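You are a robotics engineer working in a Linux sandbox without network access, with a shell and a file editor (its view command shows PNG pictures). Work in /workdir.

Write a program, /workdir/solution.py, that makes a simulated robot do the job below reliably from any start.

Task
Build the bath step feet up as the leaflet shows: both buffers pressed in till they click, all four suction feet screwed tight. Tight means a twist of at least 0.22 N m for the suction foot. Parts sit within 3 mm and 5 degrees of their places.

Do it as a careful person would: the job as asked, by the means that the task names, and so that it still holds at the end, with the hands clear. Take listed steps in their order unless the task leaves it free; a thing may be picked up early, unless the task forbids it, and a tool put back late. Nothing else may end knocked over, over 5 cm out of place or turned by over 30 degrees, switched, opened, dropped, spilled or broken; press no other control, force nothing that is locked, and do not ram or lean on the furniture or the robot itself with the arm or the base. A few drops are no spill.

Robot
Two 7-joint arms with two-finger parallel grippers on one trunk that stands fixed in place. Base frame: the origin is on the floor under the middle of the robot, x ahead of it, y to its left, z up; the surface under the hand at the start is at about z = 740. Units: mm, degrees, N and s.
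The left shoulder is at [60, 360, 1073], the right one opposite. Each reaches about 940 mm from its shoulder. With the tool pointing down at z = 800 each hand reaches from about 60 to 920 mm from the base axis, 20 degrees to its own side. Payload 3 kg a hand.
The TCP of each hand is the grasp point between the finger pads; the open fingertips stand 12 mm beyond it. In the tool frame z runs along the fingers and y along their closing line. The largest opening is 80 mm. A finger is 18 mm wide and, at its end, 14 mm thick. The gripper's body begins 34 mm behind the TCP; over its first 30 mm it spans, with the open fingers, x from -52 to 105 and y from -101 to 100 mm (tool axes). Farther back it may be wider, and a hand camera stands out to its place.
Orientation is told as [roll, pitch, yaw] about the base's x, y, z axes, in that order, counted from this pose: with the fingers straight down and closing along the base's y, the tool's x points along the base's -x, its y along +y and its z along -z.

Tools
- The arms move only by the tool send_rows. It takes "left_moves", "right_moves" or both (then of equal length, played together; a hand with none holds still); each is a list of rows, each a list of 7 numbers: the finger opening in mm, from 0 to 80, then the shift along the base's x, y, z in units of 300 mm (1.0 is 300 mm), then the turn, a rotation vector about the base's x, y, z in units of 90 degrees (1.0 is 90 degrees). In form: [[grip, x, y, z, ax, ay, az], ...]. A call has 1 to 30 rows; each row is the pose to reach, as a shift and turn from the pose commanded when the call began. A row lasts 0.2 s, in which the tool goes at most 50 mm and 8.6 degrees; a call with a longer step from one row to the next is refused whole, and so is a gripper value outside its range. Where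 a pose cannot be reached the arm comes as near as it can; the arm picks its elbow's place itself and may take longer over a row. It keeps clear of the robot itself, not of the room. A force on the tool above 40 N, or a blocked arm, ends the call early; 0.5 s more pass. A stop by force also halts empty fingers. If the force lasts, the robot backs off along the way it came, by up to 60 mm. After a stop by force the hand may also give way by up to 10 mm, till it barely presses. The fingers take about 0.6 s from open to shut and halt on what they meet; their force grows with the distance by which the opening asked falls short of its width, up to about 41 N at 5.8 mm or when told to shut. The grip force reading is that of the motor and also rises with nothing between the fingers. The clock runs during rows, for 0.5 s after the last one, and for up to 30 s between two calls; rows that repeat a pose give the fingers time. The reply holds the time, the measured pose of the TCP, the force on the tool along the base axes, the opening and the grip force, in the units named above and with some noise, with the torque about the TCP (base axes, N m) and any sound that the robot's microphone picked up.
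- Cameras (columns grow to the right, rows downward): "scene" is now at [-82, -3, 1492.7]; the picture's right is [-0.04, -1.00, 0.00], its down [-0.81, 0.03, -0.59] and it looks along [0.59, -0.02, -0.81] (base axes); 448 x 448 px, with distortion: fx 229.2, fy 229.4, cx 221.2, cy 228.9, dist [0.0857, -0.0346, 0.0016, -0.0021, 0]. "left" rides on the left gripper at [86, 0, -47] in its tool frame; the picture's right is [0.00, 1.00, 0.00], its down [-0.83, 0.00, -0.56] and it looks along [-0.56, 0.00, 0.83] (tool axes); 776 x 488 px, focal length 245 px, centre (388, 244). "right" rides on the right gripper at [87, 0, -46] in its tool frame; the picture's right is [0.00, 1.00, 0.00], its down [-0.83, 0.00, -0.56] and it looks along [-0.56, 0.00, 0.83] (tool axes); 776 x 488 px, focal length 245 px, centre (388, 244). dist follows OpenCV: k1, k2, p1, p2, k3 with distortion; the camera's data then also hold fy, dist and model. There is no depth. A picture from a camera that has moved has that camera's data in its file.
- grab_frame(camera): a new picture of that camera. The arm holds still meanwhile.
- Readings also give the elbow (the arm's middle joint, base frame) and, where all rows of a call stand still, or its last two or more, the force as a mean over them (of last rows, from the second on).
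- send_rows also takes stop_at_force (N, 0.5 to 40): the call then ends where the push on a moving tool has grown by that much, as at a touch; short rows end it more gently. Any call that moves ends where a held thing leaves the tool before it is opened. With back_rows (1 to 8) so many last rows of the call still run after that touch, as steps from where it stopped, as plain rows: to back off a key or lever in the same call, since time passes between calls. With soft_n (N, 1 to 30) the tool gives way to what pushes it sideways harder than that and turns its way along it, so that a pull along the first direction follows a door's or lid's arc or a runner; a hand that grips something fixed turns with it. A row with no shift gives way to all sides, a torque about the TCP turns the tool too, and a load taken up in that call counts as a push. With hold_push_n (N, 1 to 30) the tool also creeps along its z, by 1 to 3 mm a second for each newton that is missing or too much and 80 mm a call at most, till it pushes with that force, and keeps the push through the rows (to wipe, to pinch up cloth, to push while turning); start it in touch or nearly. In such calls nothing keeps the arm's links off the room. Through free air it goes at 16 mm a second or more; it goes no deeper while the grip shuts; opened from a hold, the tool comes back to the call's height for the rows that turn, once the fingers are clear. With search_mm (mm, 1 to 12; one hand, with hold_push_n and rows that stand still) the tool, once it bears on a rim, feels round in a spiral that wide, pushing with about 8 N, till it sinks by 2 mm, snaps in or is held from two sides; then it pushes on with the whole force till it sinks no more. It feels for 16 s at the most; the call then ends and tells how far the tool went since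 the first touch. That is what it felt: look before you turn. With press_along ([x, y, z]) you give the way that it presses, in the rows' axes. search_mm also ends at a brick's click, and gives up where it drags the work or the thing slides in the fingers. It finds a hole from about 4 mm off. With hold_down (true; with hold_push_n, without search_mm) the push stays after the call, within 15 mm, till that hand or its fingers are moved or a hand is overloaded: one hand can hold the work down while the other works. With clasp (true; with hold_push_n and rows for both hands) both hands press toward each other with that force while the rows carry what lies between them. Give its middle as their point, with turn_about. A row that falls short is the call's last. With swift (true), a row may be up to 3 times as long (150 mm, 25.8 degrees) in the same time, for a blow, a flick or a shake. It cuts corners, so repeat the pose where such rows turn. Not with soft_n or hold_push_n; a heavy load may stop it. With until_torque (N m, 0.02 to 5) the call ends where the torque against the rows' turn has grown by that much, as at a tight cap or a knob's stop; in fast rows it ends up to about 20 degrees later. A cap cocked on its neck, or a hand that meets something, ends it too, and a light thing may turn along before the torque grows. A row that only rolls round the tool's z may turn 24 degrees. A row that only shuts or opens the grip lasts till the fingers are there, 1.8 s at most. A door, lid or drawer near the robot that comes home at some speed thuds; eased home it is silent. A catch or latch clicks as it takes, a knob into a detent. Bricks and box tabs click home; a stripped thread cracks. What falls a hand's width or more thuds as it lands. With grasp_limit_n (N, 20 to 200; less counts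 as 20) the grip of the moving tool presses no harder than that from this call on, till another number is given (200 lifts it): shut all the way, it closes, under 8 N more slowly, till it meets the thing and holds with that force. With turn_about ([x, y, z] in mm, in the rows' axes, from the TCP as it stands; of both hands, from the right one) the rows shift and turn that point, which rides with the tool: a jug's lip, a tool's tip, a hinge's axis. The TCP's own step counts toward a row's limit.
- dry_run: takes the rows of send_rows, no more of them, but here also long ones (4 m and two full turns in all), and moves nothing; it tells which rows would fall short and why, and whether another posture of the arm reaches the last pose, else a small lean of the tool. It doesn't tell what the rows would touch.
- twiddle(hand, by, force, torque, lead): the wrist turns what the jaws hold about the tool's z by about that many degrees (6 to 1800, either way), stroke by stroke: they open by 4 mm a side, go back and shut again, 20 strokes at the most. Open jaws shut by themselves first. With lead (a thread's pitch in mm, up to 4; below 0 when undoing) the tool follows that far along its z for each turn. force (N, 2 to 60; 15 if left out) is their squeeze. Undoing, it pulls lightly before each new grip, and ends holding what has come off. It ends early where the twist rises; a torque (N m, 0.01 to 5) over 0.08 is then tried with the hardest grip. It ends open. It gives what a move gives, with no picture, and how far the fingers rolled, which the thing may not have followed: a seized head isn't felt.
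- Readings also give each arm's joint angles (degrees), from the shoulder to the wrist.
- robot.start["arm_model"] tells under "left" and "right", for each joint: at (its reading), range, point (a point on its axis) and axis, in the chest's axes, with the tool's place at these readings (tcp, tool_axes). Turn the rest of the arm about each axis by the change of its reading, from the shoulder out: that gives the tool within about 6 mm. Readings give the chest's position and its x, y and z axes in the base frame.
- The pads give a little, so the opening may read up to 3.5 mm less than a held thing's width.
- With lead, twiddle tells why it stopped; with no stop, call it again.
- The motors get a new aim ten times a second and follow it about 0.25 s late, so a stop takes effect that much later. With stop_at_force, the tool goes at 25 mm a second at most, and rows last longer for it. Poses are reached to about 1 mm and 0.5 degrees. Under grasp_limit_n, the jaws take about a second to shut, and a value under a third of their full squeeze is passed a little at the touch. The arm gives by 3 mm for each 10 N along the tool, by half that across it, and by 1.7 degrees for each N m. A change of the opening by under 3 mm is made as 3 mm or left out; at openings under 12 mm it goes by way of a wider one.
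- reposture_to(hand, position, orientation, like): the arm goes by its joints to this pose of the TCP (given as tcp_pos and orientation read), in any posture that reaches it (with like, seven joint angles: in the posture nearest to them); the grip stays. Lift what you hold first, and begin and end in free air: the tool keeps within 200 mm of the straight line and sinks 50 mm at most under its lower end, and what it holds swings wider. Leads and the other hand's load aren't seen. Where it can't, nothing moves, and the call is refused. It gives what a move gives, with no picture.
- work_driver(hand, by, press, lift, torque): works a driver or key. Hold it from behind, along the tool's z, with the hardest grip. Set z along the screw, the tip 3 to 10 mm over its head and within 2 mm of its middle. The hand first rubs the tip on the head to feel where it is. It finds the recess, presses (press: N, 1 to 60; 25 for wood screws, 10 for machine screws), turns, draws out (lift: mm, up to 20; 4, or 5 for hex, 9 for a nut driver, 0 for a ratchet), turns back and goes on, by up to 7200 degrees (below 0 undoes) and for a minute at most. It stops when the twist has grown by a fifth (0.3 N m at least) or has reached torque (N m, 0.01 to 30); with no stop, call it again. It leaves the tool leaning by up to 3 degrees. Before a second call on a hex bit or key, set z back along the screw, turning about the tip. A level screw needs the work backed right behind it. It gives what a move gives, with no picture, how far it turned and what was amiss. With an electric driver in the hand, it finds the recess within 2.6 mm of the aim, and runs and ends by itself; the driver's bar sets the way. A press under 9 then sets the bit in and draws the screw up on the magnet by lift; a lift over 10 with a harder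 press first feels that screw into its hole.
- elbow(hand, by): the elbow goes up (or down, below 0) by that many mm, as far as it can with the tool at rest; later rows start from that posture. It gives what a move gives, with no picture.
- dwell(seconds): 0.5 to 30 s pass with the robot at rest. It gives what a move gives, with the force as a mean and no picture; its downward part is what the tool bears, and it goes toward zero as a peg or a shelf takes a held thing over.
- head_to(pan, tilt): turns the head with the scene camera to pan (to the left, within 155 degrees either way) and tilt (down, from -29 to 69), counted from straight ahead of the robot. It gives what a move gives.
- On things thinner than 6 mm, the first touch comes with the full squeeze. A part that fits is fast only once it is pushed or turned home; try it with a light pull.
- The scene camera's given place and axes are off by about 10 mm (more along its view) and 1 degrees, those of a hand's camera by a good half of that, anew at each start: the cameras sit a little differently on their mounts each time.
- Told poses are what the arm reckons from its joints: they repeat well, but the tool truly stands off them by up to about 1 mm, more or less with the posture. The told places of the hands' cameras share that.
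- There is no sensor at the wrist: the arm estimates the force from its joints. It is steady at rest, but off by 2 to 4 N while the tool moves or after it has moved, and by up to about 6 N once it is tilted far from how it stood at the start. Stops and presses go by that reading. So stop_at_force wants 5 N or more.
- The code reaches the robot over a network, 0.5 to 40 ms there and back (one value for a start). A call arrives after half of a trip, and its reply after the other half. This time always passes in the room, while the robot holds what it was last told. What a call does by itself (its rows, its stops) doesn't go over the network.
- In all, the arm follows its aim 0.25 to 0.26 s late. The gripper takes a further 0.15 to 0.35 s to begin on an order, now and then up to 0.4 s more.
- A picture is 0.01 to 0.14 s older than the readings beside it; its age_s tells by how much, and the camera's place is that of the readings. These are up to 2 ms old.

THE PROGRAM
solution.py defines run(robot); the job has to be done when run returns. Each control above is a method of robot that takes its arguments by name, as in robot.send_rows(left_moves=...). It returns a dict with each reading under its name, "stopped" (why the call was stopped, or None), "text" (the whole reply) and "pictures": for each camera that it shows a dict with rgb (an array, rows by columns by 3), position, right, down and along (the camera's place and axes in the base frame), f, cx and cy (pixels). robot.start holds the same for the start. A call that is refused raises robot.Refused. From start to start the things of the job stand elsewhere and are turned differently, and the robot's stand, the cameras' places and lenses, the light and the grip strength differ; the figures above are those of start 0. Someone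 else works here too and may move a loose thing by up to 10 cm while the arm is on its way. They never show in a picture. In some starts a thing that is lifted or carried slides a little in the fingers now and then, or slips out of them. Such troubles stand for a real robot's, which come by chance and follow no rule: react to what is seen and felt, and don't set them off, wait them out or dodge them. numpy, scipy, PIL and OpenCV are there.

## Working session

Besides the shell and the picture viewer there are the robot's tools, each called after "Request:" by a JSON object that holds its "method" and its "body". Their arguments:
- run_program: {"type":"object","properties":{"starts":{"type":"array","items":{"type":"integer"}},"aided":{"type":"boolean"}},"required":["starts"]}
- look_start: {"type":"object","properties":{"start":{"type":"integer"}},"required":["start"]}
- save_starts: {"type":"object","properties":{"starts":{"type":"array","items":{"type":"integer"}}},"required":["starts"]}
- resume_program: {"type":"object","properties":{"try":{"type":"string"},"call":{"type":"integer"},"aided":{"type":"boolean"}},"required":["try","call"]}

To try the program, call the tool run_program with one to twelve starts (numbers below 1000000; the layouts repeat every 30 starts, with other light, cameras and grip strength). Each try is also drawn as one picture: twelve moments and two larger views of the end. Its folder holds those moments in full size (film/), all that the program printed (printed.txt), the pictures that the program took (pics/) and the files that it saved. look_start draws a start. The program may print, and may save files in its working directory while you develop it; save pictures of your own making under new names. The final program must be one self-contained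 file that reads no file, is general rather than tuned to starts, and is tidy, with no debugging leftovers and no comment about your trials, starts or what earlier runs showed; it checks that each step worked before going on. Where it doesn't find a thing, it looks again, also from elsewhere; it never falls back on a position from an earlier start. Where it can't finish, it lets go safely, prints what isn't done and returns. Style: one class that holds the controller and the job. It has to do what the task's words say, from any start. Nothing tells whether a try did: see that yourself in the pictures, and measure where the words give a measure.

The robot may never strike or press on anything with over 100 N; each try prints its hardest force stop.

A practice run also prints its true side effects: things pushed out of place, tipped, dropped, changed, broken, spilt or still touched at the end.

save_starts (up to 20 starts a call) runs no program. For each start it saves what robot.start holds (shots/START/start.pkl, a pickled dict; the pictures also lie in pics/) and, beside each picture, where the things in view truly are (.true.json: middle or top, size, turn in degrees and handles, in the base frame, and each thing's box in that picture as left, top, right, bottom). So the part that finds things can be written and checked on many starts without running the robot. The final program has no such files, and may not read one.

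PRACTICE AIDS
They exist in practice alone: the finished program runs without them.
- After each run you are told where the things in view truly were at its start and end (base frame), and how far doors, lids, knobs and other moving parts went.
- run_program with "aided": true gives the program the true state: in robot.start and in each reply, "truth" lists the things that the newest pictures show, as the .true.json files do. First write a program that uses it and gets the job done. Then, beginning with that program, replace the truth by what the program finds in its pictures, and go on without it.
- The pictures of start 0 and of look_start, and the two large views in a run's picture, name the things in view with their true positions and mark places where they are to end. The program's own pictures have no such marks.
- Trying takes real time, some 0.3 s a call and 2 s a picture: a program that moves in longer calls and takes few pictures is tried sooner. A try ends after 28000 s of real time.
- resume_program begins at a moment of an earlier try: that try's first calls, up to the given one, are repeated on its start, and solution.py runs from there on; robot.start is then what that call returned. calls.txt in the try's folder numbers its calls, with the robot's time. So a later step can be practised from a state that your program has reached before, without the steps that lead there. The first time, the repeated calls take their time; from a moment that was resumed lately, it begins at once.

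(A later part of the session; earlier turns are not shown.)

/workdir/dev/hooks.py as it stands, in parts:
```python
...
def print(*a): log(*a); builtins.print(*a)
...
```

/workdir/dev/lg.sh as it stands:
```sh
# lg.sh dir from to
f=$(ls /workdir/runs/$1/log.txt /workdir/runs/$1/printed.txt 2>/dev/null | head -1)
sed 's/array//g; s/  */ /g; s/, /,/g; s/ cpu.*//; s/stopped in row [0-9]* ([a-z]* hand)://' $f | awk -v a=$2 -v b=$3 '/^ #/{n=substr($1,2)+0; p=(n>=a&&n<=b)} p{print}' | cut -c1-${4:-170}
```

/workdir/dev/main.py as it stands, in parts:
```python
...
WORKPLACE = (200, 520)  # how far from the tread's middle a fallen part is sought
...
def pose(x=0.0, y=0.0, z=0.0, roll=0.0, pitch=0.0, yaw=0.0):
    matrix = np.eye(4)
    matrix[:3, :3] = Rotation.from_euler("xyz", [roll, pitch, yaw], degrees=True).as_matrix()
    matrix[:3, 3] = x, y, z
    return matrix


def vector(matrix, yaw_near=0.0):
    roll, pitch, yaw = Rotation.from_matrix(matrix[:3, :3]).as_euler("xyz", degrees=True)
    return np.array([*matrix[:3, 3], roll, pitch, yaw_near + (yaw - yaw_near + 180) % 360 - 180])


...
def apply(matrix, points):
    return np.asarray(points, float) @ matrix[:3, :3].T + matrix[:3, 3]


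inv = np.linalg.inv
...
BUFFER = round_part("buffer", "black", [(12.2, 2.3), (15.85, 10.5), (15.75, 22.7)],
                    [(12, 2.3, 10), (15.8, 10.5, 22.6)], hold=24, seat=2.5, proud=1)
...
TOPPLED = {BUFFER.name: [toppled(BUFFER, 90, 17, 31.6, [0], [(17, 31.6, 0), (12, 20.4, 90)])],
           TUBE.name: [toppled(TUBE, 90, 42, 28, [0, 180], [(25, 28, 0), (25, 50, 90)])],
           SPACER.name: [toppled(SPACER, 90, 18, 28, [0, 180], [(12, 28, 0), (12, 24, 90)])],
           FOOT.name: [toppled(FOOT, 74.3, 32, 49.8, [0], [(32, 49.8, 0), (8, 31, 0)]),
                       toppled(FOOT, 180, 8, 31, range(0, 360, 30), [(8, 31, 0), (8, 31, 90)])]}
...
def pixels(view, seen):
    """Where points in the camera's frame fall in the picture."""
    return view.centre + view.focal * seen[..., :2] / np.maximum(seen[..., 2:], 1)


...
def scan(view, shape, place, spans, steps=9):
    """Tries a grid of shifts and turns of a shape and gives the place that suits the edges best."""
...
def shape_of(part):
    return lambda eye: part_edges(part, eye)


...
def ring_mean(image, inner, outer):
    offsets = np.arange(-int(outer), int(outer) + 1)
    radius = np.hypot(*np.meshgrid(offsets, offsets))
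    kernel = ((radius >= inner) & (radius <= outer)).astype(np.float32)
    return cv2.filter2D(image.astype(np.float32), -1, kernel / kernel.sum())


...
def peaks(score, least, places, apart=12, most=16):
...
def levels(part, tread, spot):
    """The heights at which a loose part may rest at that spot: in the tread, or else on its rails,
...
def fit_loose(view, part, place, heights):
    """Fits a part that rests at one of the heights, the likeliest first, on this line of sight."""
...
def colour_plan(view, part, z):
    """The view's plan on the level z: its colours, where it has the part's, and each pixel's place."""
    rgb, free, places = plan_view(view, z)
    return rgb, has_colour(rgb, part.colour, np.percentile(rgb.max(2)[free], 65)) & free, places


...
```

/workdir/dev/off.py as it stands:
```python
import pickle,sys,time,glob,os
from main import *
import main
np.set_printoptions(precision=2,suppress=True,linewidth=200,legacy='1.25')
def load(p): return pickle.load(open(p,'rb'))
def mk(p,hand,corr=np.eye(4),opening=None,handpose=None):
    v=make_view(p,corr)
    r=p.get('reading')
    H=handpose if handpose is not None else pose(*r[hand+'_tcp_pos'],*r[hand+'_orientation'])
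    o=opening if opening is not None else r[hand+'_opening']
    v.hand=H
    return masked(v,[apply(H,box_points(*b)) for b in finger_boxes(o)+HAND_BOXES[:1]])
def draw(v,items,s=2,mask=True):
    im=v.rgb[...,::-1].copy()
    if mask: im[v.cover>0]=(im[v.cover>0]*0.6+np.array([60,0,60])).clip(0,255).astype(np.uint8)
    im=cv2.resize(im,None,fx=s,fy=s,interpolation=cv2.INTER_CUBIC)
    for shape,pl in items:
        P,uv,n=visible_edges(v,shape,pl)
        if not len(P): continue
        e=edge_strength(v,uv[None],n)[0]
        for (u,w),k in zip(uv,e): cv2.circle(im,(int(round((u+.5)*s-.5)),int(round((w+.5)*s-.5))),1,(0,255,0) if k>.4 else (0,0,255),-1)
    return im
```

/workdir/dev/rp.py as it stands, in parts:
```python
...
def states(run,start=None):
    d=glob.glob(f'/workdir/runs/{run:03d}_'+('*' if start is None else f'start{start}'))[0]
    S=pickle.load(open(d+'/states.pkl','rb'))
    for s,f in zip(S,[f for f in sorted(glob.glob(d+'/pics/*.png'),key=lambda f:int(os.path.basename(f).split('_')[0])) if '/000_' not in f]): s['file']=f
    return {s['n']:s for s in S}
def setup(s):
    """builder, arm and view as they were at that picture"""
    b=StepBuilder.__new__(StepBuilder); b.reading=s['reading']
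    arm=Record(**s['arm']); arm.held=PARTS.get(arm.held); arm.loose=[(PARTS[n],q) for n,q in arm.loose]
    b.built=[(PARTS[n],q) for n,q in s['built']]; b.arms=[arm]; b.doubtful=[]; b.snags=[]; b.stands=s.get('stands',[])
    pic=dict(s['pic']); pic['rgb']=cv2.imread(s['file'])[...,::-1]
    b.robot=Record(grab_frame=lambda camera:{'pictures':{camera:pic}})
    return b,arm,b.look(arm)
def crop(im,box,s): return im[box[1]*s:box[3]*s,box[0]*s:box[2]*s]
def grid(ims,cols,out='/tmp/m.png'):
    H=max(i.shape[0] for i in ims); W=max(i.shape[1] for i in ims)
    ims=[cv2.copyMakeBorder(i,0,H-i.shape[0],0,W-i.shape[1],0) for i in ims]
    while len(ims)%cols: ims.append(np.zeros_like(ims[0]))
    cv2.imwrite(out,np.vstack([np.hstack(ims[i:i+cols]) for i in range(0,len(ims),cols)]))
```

View /tmp/m.png

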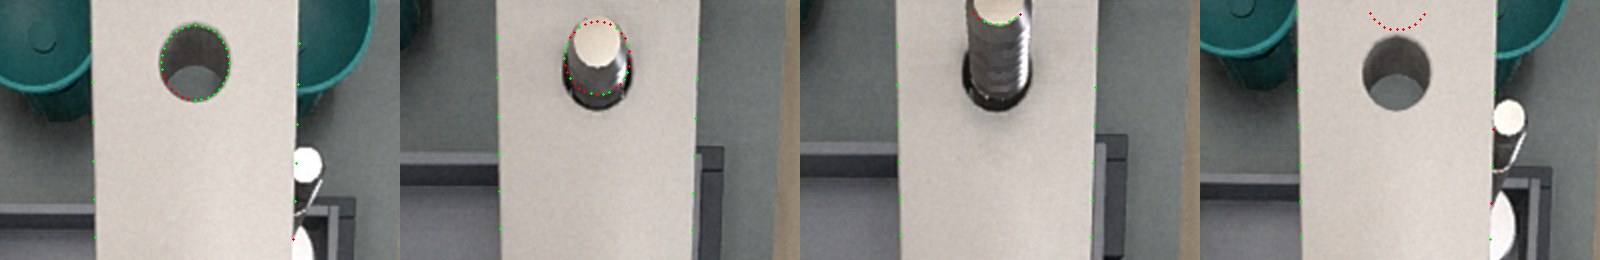

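```bash
cd /workdir/dev; cat > t27.py <<'EOF'
from rp import *
F=TOPPLED['buffer'][0]; ims=[]
for st in (39,43,45,38,41):
    S=states(22,st); seen=set()
    for n,s in S.items():
        if s['arm']['name']!='right' or not s['who'].startswith(('survey','take')) or len(s['built'])>1: continue
        b,arm,v=setup(s)
        key=(tuple(np.round(arm.aim[:2],-1)),n>36)
        if key in seen or (s['who'].startswith('take') and (arm.held or arm.aim[0]<640)): continue
        seen.add(key)
        rgb,colour,places=colour_plan(v,BUFFER,arm.tread[2,3]+16)
        colour&=np.all(np.abs(places-arm.tread[:3,3])[...,:2]<WORKPLACE,axis=2)
        sc=ring_mean(colour,0,12)-0.5*ring_mean(colour,22,26); out=[]
        for p in peaks(sc,0.4,places,14,5):
            i,j=(p[:2]-places[0,0,:2]).astype(int); lv=levels(BUFFER,arm.tread,p)[:1]
            up=fit_loose(v,BUFFER,pose(*p[:2],lv[0]),lv)
            ly=max((fit_loose(v,F,scan(v,shape_of(F),pose(*p[:2],lv[0],yaw=h),(12,12,0,0,0,0),13),lv) for h in range(0,360,24)),key=lambda r:r[1])
            out.append(f"({p[0]:.0f},{p[1]:.0f}) c{sc[i,j]:.2f} up{up[1]:.2f} ly{ly[1]:.2f}h{vector(ly[0])[5]:.0f}")
            if s['who'].startswith('take') and np.linalg.norm(p[:2]-arm.aim[:2])<25 and len(ims)<8:
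                u=pixels(v,apply(inv(v.camera),p)).astype(int); ims.append(crop(draw(v,[(shape_of(F),ly[0])],3,False),(u[0]-50,max(u[1]-50,0),u[0]+50,u[1]+50),3))
        print(st,n,s['who'][:4],arm.aim[:2].round(),*out,sep=' | ')
grid(ims,4)
EOF
python t27.py; sh lg.sh 022_start43 40 75 190 | grep -v PIC | head -50
```

```text
39 | 13 | surv | [ 530. -335.] | (669,-315) c0.99 up0.66 ly0.49h-176 | (669,-251) c0.98 up0.68 ly0.50h-162 | (559,-5) c0.81 up0.29 ly0.28h-102 | (600,-415) c0.81 up0.16 ly0.29h169 | (643,-203) c0.78 up0.21 ly0.27h-99
39 | 29 | take | [ 670. -316.] | (661,-269) c0.90 up0.22 ly0.40h43 | (677,-244) c0.90 up0.55 ly0.40h44 | (504,28) c0.90 up0.29 ly0.25h90 | (670,-315) c0.88 up0.66 ly0.33h-130 | (621,-209) c0.87 up0.16 ly0.22h-93
39 | 40 | surv | [ 530. -335.] | (669,-314) c0.97 up0.40 ly0.40h88 | (669,-251) c0.97 up0.69 ly0.50h-155 | (600,-415) c0.85 up0.20 ly0.29h-77 | (559,-5) c0.81 up0.29 ly0.29h-101 | (642,-203) c0.77 up0.22 ly0.27h-102
39 | 42 | take | [ 669. -316.] | (678,-242) c0.90 up0.53 ly0.42h45 | (659,-270) c0.87 up0.19 ly0.38h-112 | (562,-99) c0.87 up0.26 ly0.25h-56 | (620,-208) c0.87 up0.11 ly0.20h179 | (657,-330) c0.86 up0.08 ly0.55h90
39 | 48 | take | [ 670. -250.] | (679,-407) c0.86 up0.12 ly0.23h-177 | (675,-319) c0.81 up0.23 ly0.44h90 | (678,-247) c0.78 up0.60 ly0.32h158 | (596,-410) c0.76 up0.15 ly0.25h-92 | (651,-205) c0.74 up0.09 ly0.21h-88
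39 | 69 | surv | [ 530. -335.] | (669,-314) c0.97 up0.39 ly0.40h88 | (563,-87) c0.94 up0.58 ly0.49h65 | (599,-415) c0.86 up0.20 ly0.29h168 | (559,-5) c0.83 up0.27 ly0.30h-118 | (640,-203) c0.76 up0.23 ly0.29h-102
39 | 124 | surv | [ 470. -425.] | (673,-314) c0.93 up0.41 ly0.51h87 | (563,-84) c0.90 up0.56 ly0.44h64 | (641,-205) c0.85 up0.25 ly0.28h23 | (677,-414) c0.71 up0.22 ly0.31h3 | (545,-200) c0.65 up0.12 ly0.18h-150
39 | 126 | take | [ 671. -314.] | (507,31) c0.95 up0.30 ly0.23h60 | (669,-312) c0.91 up0.23 ly0.55h90 | (623,-209) c0.87 up0.15 ly0.23h-157 | (595,-201) c0.86 up0.13 ly0.16h176 | (559,-93) c0.85 up0.49 ly0.33h99
39 | 132 | take | [ 660. -317.] | (606,-206) c0.93 up0.10 ly0.25h17 | (669,-311) c0.90 up0.28 ly0.56h89 | (560,-93) c0.84 up0.48 ly0.37h102 | (471,-143) c0.84 up0.19 ly0.40h29 | (553,-62) c0.83 up0.22 ly0.34h102
43 | 13 | surv | [ 529. -335.] | (668,-315) c0.98 up0.69 ly0.54h9 | (668,-251) c0.98 up0.69 ly0.54h16 | (598,-414) c0.88 up0.18 ly0.32h172 | (472,-203) c0.77 up0.23 ly0.44h180 | (641,-203) c0.75 up0.24 ly0.29h-98
43 | 29 | take | [ 669. -316.] | (506,28) c0.97 up0.30 ly0.31h88 | (507,-207) c0.92 up0.19 ly0.30h-94 | (674,-243) c0.89 up0.59 ly0.38h77 | (624,-207) c0.85 up0.14 ly0.25h180 | (598,-202) c0.85 up0.13 ly0.19h0
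43 | 40 | surv | [ 529. -335.] | (667,-251) c0.97 up0.68 ly0.53h16 | (663,-307) c0.97 up0.44 ly0.44h124 | (598,-415) c0.84 up0.17 ly0.34h171 | (640,-203) c0.76 up0.23 ly0.31h-99 | (473,-203) c0.74 up0.24 ly0.40h-1
43 | 42 | take | [ 660. -307.] | (526,-200) c0.95 up0.15 ly0.35h177 | (618,-310) c0.93 up0.04 ly0.13h142 | (675,-245) c0.89 up0.64 ly0.40h90 | (628,29) c0.88 up0.25 ly0.30h172 | (602,-205) c0.84 up0.14 ly0.20h-46
43 | 74 | take | [ 670. -307.] | (506,37) c0.94 up0.30 ly0.25h89 | (508,-207) c0.94 up0.17 ly0.27h-105 | (673,-244) c0.89 up0.61 ly0.38h45 | (595,-201) c0.86 up0.14 ly0.19h-67 | (655,-322) c0.85 up0.11 ly0.41h129
43 | 80 | take | [ 669. -250.] | (580,-225) c0.92 up0.10 ly0.12h111 | (586,-408) c0.88 up0.20 ly0.31h-91 | (680,-315) c0.87 up0.31 ly0.48h-48 | (610,-345) c0.80 up0.14 ly0.21h-152 | (662,-408) c0.79 up0.21 ly0.26h144
43 | 153 | surv | [ 469. -425.] | (666,-308) c0.93 up0.51 ly0.54h17 | (562,-84) c0.91 up0.54 ly0.52h61 | (635,-205) c0.85 up0.26 ly0.31h66 | (476,-362) c0.76 up0.25 ly0.25h-90 | (675,-415) c0.71 up0.21 ly0.38h1
43 | 176 | surv | [ 599. -225.] | (557,-89) c1.00 up0.67 ly0.43h70 | (672,-304) c0.96 up0.57 ly0.55h135 | (614,97) c0.75 up0.27 ly0.29h45 | (680,-415) c0.74 up0.24 ly0.36h173 | (646,-170) c0.74 up0.25 ly0.31h2
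45 | 13 | surv | [ 529. -335.] | (667,-250) c0.98 up0.66 ly0.50h-162 | (667,-314) c0.97 up0.66 ly0.50h-175 | (556,-93) c0.86 up0.25 ly0.33h-116 | (556,-4) c0.78 up0.28 ly0.28h-113 | (470,-203) c0.76 up0.23 ly0.33h178
45 | 29 | take | [ 669. -315.] | (661,-268) c0.90 up0.24 ly0.41h45 | (669,-313) c0.90 up0.65 ly0.34h66 | (674,-244) c0.89 up0.60 ly0.41h43 | (623,-208) c0.86 up0.13 ly0.22h1 | (560,-99) c0.86 up0.27 ly0.24h161
45 | 40 | surv | [ 529. -335.] | (668,-250) c0.98 up0.65 ly0.52h-160 | (666,-313) c0.97 up0.41 ly0.43h89 | (557,-93) c0.93 up0.26 ly0.35h-119 | (556,-4) c0.88 up0.28 ly0.29h-119 | (599,-415) c0.80 up0.20 ly0.31h8
45 | 42 | take | [ 664. -309.] | (621,36) c0.99 up0.24 ly0.22h-57 | (669,-312) c0.95 up0.28 ly0.54h89 | (660,-262) c0.91 up0.31 ly0.42h-122 | (505,-208) c0.87 up0.12 ly0.25h180 | (560,-98) c0.86 up0.26 ly0.23h-51
45 | 48 | take | [ 668. -250.] | (671,-310) c1.00 up0.22 ly0.52h92 | (670,-250) c0.96 up0.65 ly0.35h97 | (635,33) c0.93 up0.28 ly0.39h92 | (467,-48) c0.91 up0.13 ly0.28h91 | (372,0) c0.91 up0.14 ly0.40h42
45 | 70 | take | [ 660. -114.] | (559,-97) c0.95 up0.11 ly0.30h66 | (608,-307) c0.90 up0.20 ly0.18h-62 | (539,-183) c0.88 up0.19 ly0.31h-134 | (647,-46) c0.82 up0.08 ly0.09h-172 | (676,-356) c0.82 up0.26 ly0.33h-162
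45 | 111 | surv | [ 469. -425.] | (671,-311) c0.92 up0.37 ly0.46h89 | (561,-83) c0.90 up0.53 ly0.47h62 | (637,-204) c0.87 up0.25 ly0.28h60 | (676,-405) c0.71 up0.22 ly0.37h90 | (466,-203) c0.70 up0.21 ly0.27h-91
45 | 113 | take | [ 666. -311.] | (669,-312) c0.92 up0.30 ly0.58h90 | (621,-209) c0.86 up0.12 ly0.20h-124 | (598,-204) c0.85 up0.12 ly0.19h-178 | (560,-92) c0.85 up0.47 ly0.39h103 | (468,-142) c0.85 up0.17 ly0.40h27
45 | 137 | surv | [ 599. -225.] | (557,-91) c1.00 up0.67 ly0.41h66 | (668,-312) c0.98 up0.43 ly0.46h91 | (557,-4) c0.94 up0.29 ly0.28h113 | (679,-414) c0.77 up0.22 ly0.32h91 | (473,96) c0.75 up0.20 ly0.49h3
38 | 13 | surv | [ 530. -335.] | (669,-251) c0.99 up0.67 ly0.51h-160 | (669,-315) c0.99 up0.68 ly0.50h-176 | (559,-93) c0.95 up0.25 ly0.35h-115 | (558,-5) c0.90 up0.27 ly0.31h-116 | (470,-203) c0.80 up0.21 ly0.41h178
38 | 29 | take | [ 669. -316.] | (670,-315) c0.93 up0.67 ly0.36h-122 | (663,-268) c0.91 up0.30 ly0.45h42 | (676,-244) c0.90 up0.60 ly0.44h46 | (609,-208) c0.88 up0.15 ly0.20h-95 | (471,-146) c0.86 up0.18 ly0.45h29
38 | 50 | surv | [ 530. -335.] | (669,-251) c0.99 up0.66 ly0.51h-160 | (563,-88) c0.94 up0.58 ly0.50h63 | (558,-5) c0.91 up0.27 ly0.29h-117 | (471,-203) c0.79 up0.23 ly0.39h177 | (641,-203) c0.75 up0.21 ly0.26h-98
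38 | 52 | take | [ 670. -250.] | (679,-409) c0.88 up0.12 ly0.20h76 | (606,-409) c0.87 up0.11 ly0.22h-54 | (655,-269) c0.82 up0.11 ly0.35h178 | (647,-145) c0.79 up0.12 ly0.31h144 | (680,-253) c0.76 up0.62 ly0.35h161
41 | 13 | surv | [ 530. -335.] | (668,-315) c0.99 up0.71 ly0.52h37 | (668,-250) c0.99 up0.70 ly0.55h17 | (558,-5) c0.80 up0.31 ly0.29h-104 | (474,-204) c0.79 up0.26 ly0.43h-0 | (600,-416) c0.77 up0.19 ly0.34h167
41 | 29 | take | [ 670. -315.] | (506,29) c0.96 up0.31 ly0.32h88 | (508,-208) c0.93 up0.16 ly0.27h103 | (678,-240) c0.90 up0.61 ly0.41h38 | (660,-270) c0.88 up0.22 ly0.40h124 | (620,-208) c0.87 up0.15 ly0.23h-139
41 | 50 | surv | [ 530. -335.] | (668,-249) c0.99 up0.70 ly0.54h22 | (563,-87) c0.94 up0.54 ly0.46h66 | (600,-415) c0.80 up0.17 ly0.33h-1 | (472,-203) c0.78 up0.26 ly0.46h-0 | (558,-4) c0.78 up0.32 ly0.29h-116
41 | 52 | take | [ 670. -250.] | (654,-266) c0.81 up0.13 ly0.34h173 | (679,-407) c0.81 up0.14 ly0.22h177 | (681,-250) c0.79 up0.14 ly0.35h-21 | (653,-205) c0.76 up0.11 ly0.24h-87 | (704,-411) c0.74 up0.18 ly0.34h-6
* survey cros(651,-378) cros(650,-444) suct(479,-419) suct(569,-250) suct(479,-250) suct(479,-335) buff(669,-250) buff(660,-307)
* find ('buffer',([ 660.,-307.,752.,0.,0.,0.]),[])
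 #41 t80.3 travel<take r [660.4 -307.3 826.8] [0.0 0.1 45.1] F[0.9 0.1 0.6] T[-0.12 0.08 0.01] o50.0
 #43 t81.1 take<mount r [664.3 -307.1 811.4] [0.0 0.1 45.0] F[0.0 0.6 0.4] T[-0.24 0.09 -0.02] o50.0
 #44 t83.0 feel_down<take r [664.2 -308.0 776.2] [0.0 0.1 45.1] F[-0.5 -0.7 0.0] T[-0.25 -0.02 -0.17] o50.0
 #45 t84.4 holds<take r [664.3 -308.0 776.2] [0.0 0.1 45.1] F[-0.4 -0.7 0.0] T[-0.24 -0.02 -0.18] o31.5
* take ('buffer',([ 660.47,-307.07,752.46,0. ,0. ,0. ]),([ 0.55,0. ,-23.57,0. ,-0.15,0. ]),([0.42,0.32,0.17]),'')
 #47 t88.1 travel<line_up r [558.2 -90.4 805.8] [0.0 0.2 0.1] F[-0.4 -0.7 -0.6] T[0.13 -0.21 -0.25] o31.5
* track_held ('buffer',([ 4.8 ,0.1 ,-10.8 ,0.1 ,15.96,-0. ]),([0.17,0.45]),([566.28,-90.06,805.82]),'')
* track_tread (([559.25,-45.3 ,752.77,0. ,0. ,-0.05]),([0.56,0.56]))
 #49 t91.3 travel<line_up r [551.1 -91.7 791.7] [-0.4 -16.1 -0.1] F[0.1 -0.1 -0.6] T[-0.33 -0.03 -0.03] o32.1
* track_held FAILED [0.21 0.26]
* put_on FAILED [0.21 0.26]
Trying again: the buffer does not sit right in the fingers.
 #51 t95.1 let_go<mount r [663.8 -307.8 806.2] [-0.1 0.1 44.6] F[0.0 0.2 -0.7] T[-0.07 -0.04 0.06] o32.5
 #52 t98.3 feel_down<let_go r [663.9 -307.5 776.1] [-0.1 0.1 45.1] F[0.2 -0.1 -0.8] T[-0.24 -0.07 0.05] o32.5  touch
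 #53 t99.4 let_go<mount r [663.9 -307.5 776.1] [-0.1 0.1 45.1] F[0.3 0.1 -1.1] T[-0.25 -0.08 0.04] o50.5
 #54 t100.7 rise<let_go r [663.8 -307.7 942.0] [-0.1 0.1 45.1] F[1.3 0.4 -1.7] T[-0.24 0.21 -0.11] o50.5
 #55 t102.7 travel<survey r [529.4 -335.4 987.5] [-0.1 -0.1 -0.1] F[1.1 0.0 -1.7] T[-0.13 -0.06 -0.05] o79.6
* survey cros(651,-378) cros(650,-444) suct(570,-250) suct(479,-420) suct(480,-250) suct(480,-335) buff(669,-251) buff(657,-307) buff(845,-169)
* find ('buffer',([ 657.,-307.,752.,0.,0.,0.]),[])
 #57 t106.8 travel<take r [658.1 -307.1 826.1] [0.1 -0.2 44.7] F[0.0 0.4 0.1] T[-0.1 -0.08 -0.13] o49.5
 #59 t107.5 take<mount r [663.9 -307.9 811.9] [0.1 -0.1 44.7] F[-0.8 0.3 0.1] T[-0.18 -0.16 -0.03] o49.5
 #60 t109.6 feel_down<take r [664.1 -307.7 775.8] [0.1 -0.1 44.7] F[1.2 -0.2 0.5] T[-0.14 0.17 -0.13] o49.5
 #61 t111.2 holds<take r [664.1 -307.7 775.8] [0.1 -0.1 44.7] F[1.1 -0.3 0.5] T[-0.12 0.18 -0.15] o31.3
* take ('buffer',([ 657.49,-306.55,752.46,0. ,0. ,0. ]),([ 0.79,0. ,-23.44,0. ,0.1 ,0. ]),([0.4 ,0.3 ,0.17]),'')
 #63 t115.0 travel<line_up r [558.6 -90.6 805.5] [0.2 -0.3 -0.1] F[1.9 0.4 -1.1] T[-0.07 0.21 0.05] o31.3
* track_held ('buffer',([ 2.23,0.01,-10.74,0.04,16.32,-0. ]),([0.13,0.44]),([564.16,-90.35,805.59]),'')
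* track_tread (([559.55,-44.73,752.77,0. ,0. ,-0.26]),([0.53,0.53]))
 #65 t118.2 travel<line_up r [554.4 -90.3 791.7] [0.0 -16.2 -0.4] F[2.0 0.2 -1.4] T[-0.33 0.18 -0.13] o23.0
* track_held ('buffer',([-3.46,-0.08,-3.4 ,-0.11,13.33,-0. ]),([0.11,0.27]),([551.73,-90.17,798.91]),'')
* track_tread (([559.19,-45.22,752.85,0. ,0. ,-0.02]),([0.57,0.57]))
 #67 t119.4 travel<line_up r [560.3 -89.6 793.3] [0.3 -13.6 -0.4] F[-6.4 -2.4 12.6] T[-0.22 -0.08 -0.15] o23.1
* put_on FAILED [0.57 0.57]
Trying again: the right hand did not get to where it was sent.
 #68 t122.9 let_go<mount r [664.6 -308.5 799.4] [-0.1 0.0 44.9] F[-0.2 -0.5 -0.5] T[-0.18 -0.11 0.0] o23.1
While setting down: the right hand did not get to where it was sent.
 #69 t124.0 let_go<mount r [664.6 -308.5 799.5] [-0.1 0.0 45.4] F[0.5 -0.3 0.4] T[-0.22 -0.07 0.03] o41.1
 #70 t125.3 rise<let_go r [664.3 -308.3 942.9] [-0.1 0.0 45.4] F[0.7 -1.4 -1.1] T[0.01 0.13 -0.01] o41.1
 #71 t127.2 travel<survey r [529.3 -335.4 987.9] [0.0 0.0 0.3] F[0.1 -0.2 -0.6] T[-0.04 0.14 -0.15] o80.1
* survey cros(651,-378) cros(650,-444) suct(569,-250) suct(479,-419) suct(479,-250) suct(479,-335) buff(669,-250) buff(670,-307)
* find ('buffer',([ 670.,-307.,752.,0.,0.,0.]),[])
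 #73 t131.8 travel<take r [671.3 -306.6 826.6] [0.1 0.4 60.4] F[0.1 0.0 -0.3] T[-0.26 -0.1 -0.15] o50.0
* take FAILED [0.22 0.24]
Trying again: the buffer is no longer where it was.
 #75 t132.6 let_go<mount r [671.1 -306.7 826.8] [0.1 0.4 60.4] F[0.1 0.0 -0.4] T[-0.27 -0.09 -0.15] o50.0
```

```bash
cd /workdir/dev; grep "^\* survey\|^\* find\|Trying" ../runs/022_start44/log.txt | sed 's/array//g; s/  */ /g; s/, /,/g; s/ cpu.*//' | tail -18 | cut -c1-260; cat > t28.py <<'EOF'
from rp import *
ims=[]
for st,p in ((44,(680,-367,773)),(46,(487,91,796))):
    S=states(22,st); L=[s for s in S.values() if s['who'].startswith(('survey','take')) and s['arm']['name']==('right' if st==44 else 'left') and any(np.linalg.norm(np.subtract(t['centre'],p))<4 for t in s['truth'])]
    seen=set()
    for s in L:
        key=tuple(np.round(s['arm']['aim'][:2],-1))
        if key in seen or len(seen)>=4: continue
        seen.add(key); b,arm,v=setup(s); u=pixels(v,apply(inv(v.camera),p)).astype(int); u=np.clip(u,60,[716,428])
        ims.append(crop(draw(v,[],3,False),(u[0]-60,u[1]-60,u[0]+60,u[1]+60),3)); print(st,s['n'],s['who'],[ (t['tilt']) for t in s['truth'] if np.linalg.norm(np.subtract(t['centre'],p))<4])
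grid(ims,4)
EOF
python t28.py
```

```text
* survey suct(669,-354)
* find ('suction foot',([ 669.,-354.,753.,0.,0.,0.]),[('leg tube',[629.0,70.0,791.0],180),('suction foot',[680.0,-367.0,773.0],61)])
Trying again: the suction foot is no longer where it was.
* survey
* survey
* survey
* survey
* survey suct(669,-354)
* find ('suction foot',([ 669.,-354.,753.,0.,0.,0.]),[('leg tube',[629.0,70.0,791.0],180),('suction foot',[680.0,-367.0,773.0],61)])
Trying again: the suction foot is no longer where it was.
* survey
* survey
* survey
* survey
* survey
* survey
* survey
* survey
44 393 survey<find [61]
44 395 take<mount [61]
44 399 take<mount [61]
44 442 survey<find [60]
46 180 survey<find [12]
46 203 survey<find [11]
46 225 take<mount [11]
```

View /tmp/m.png

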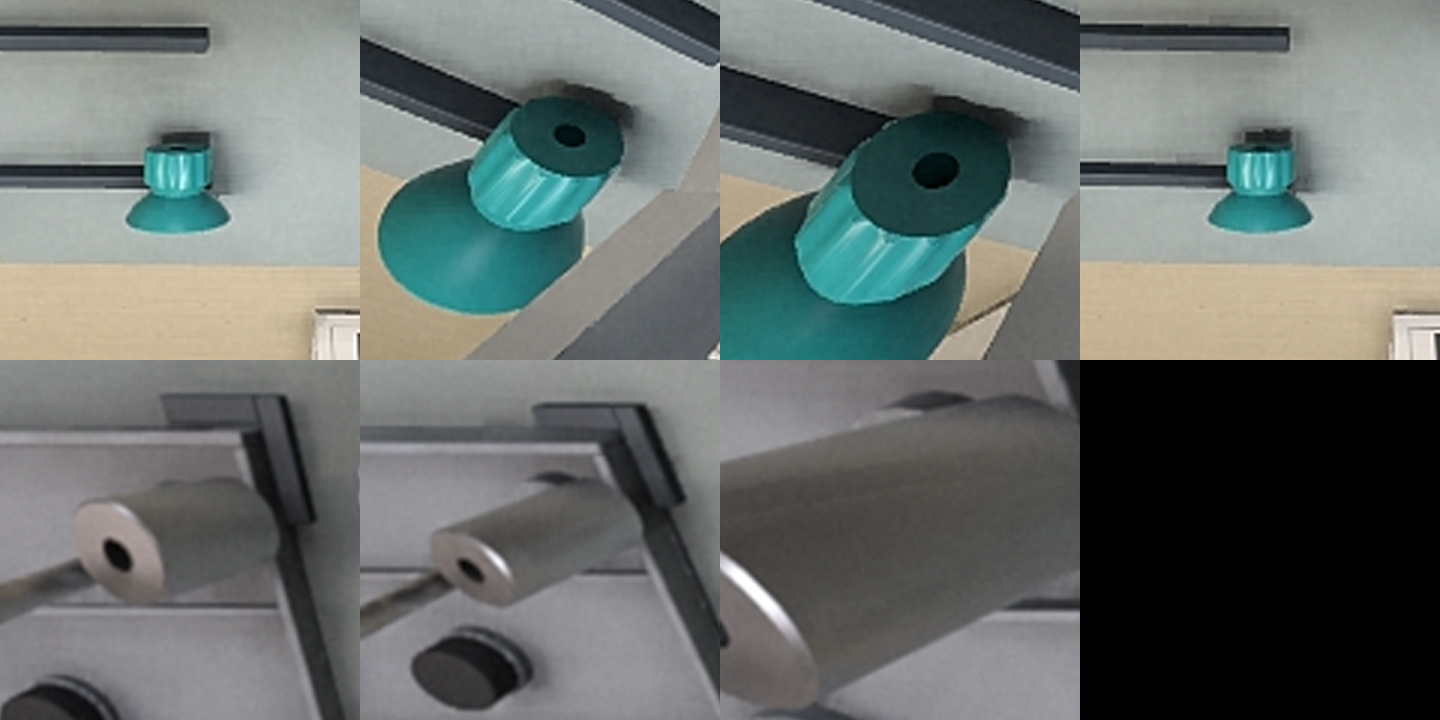

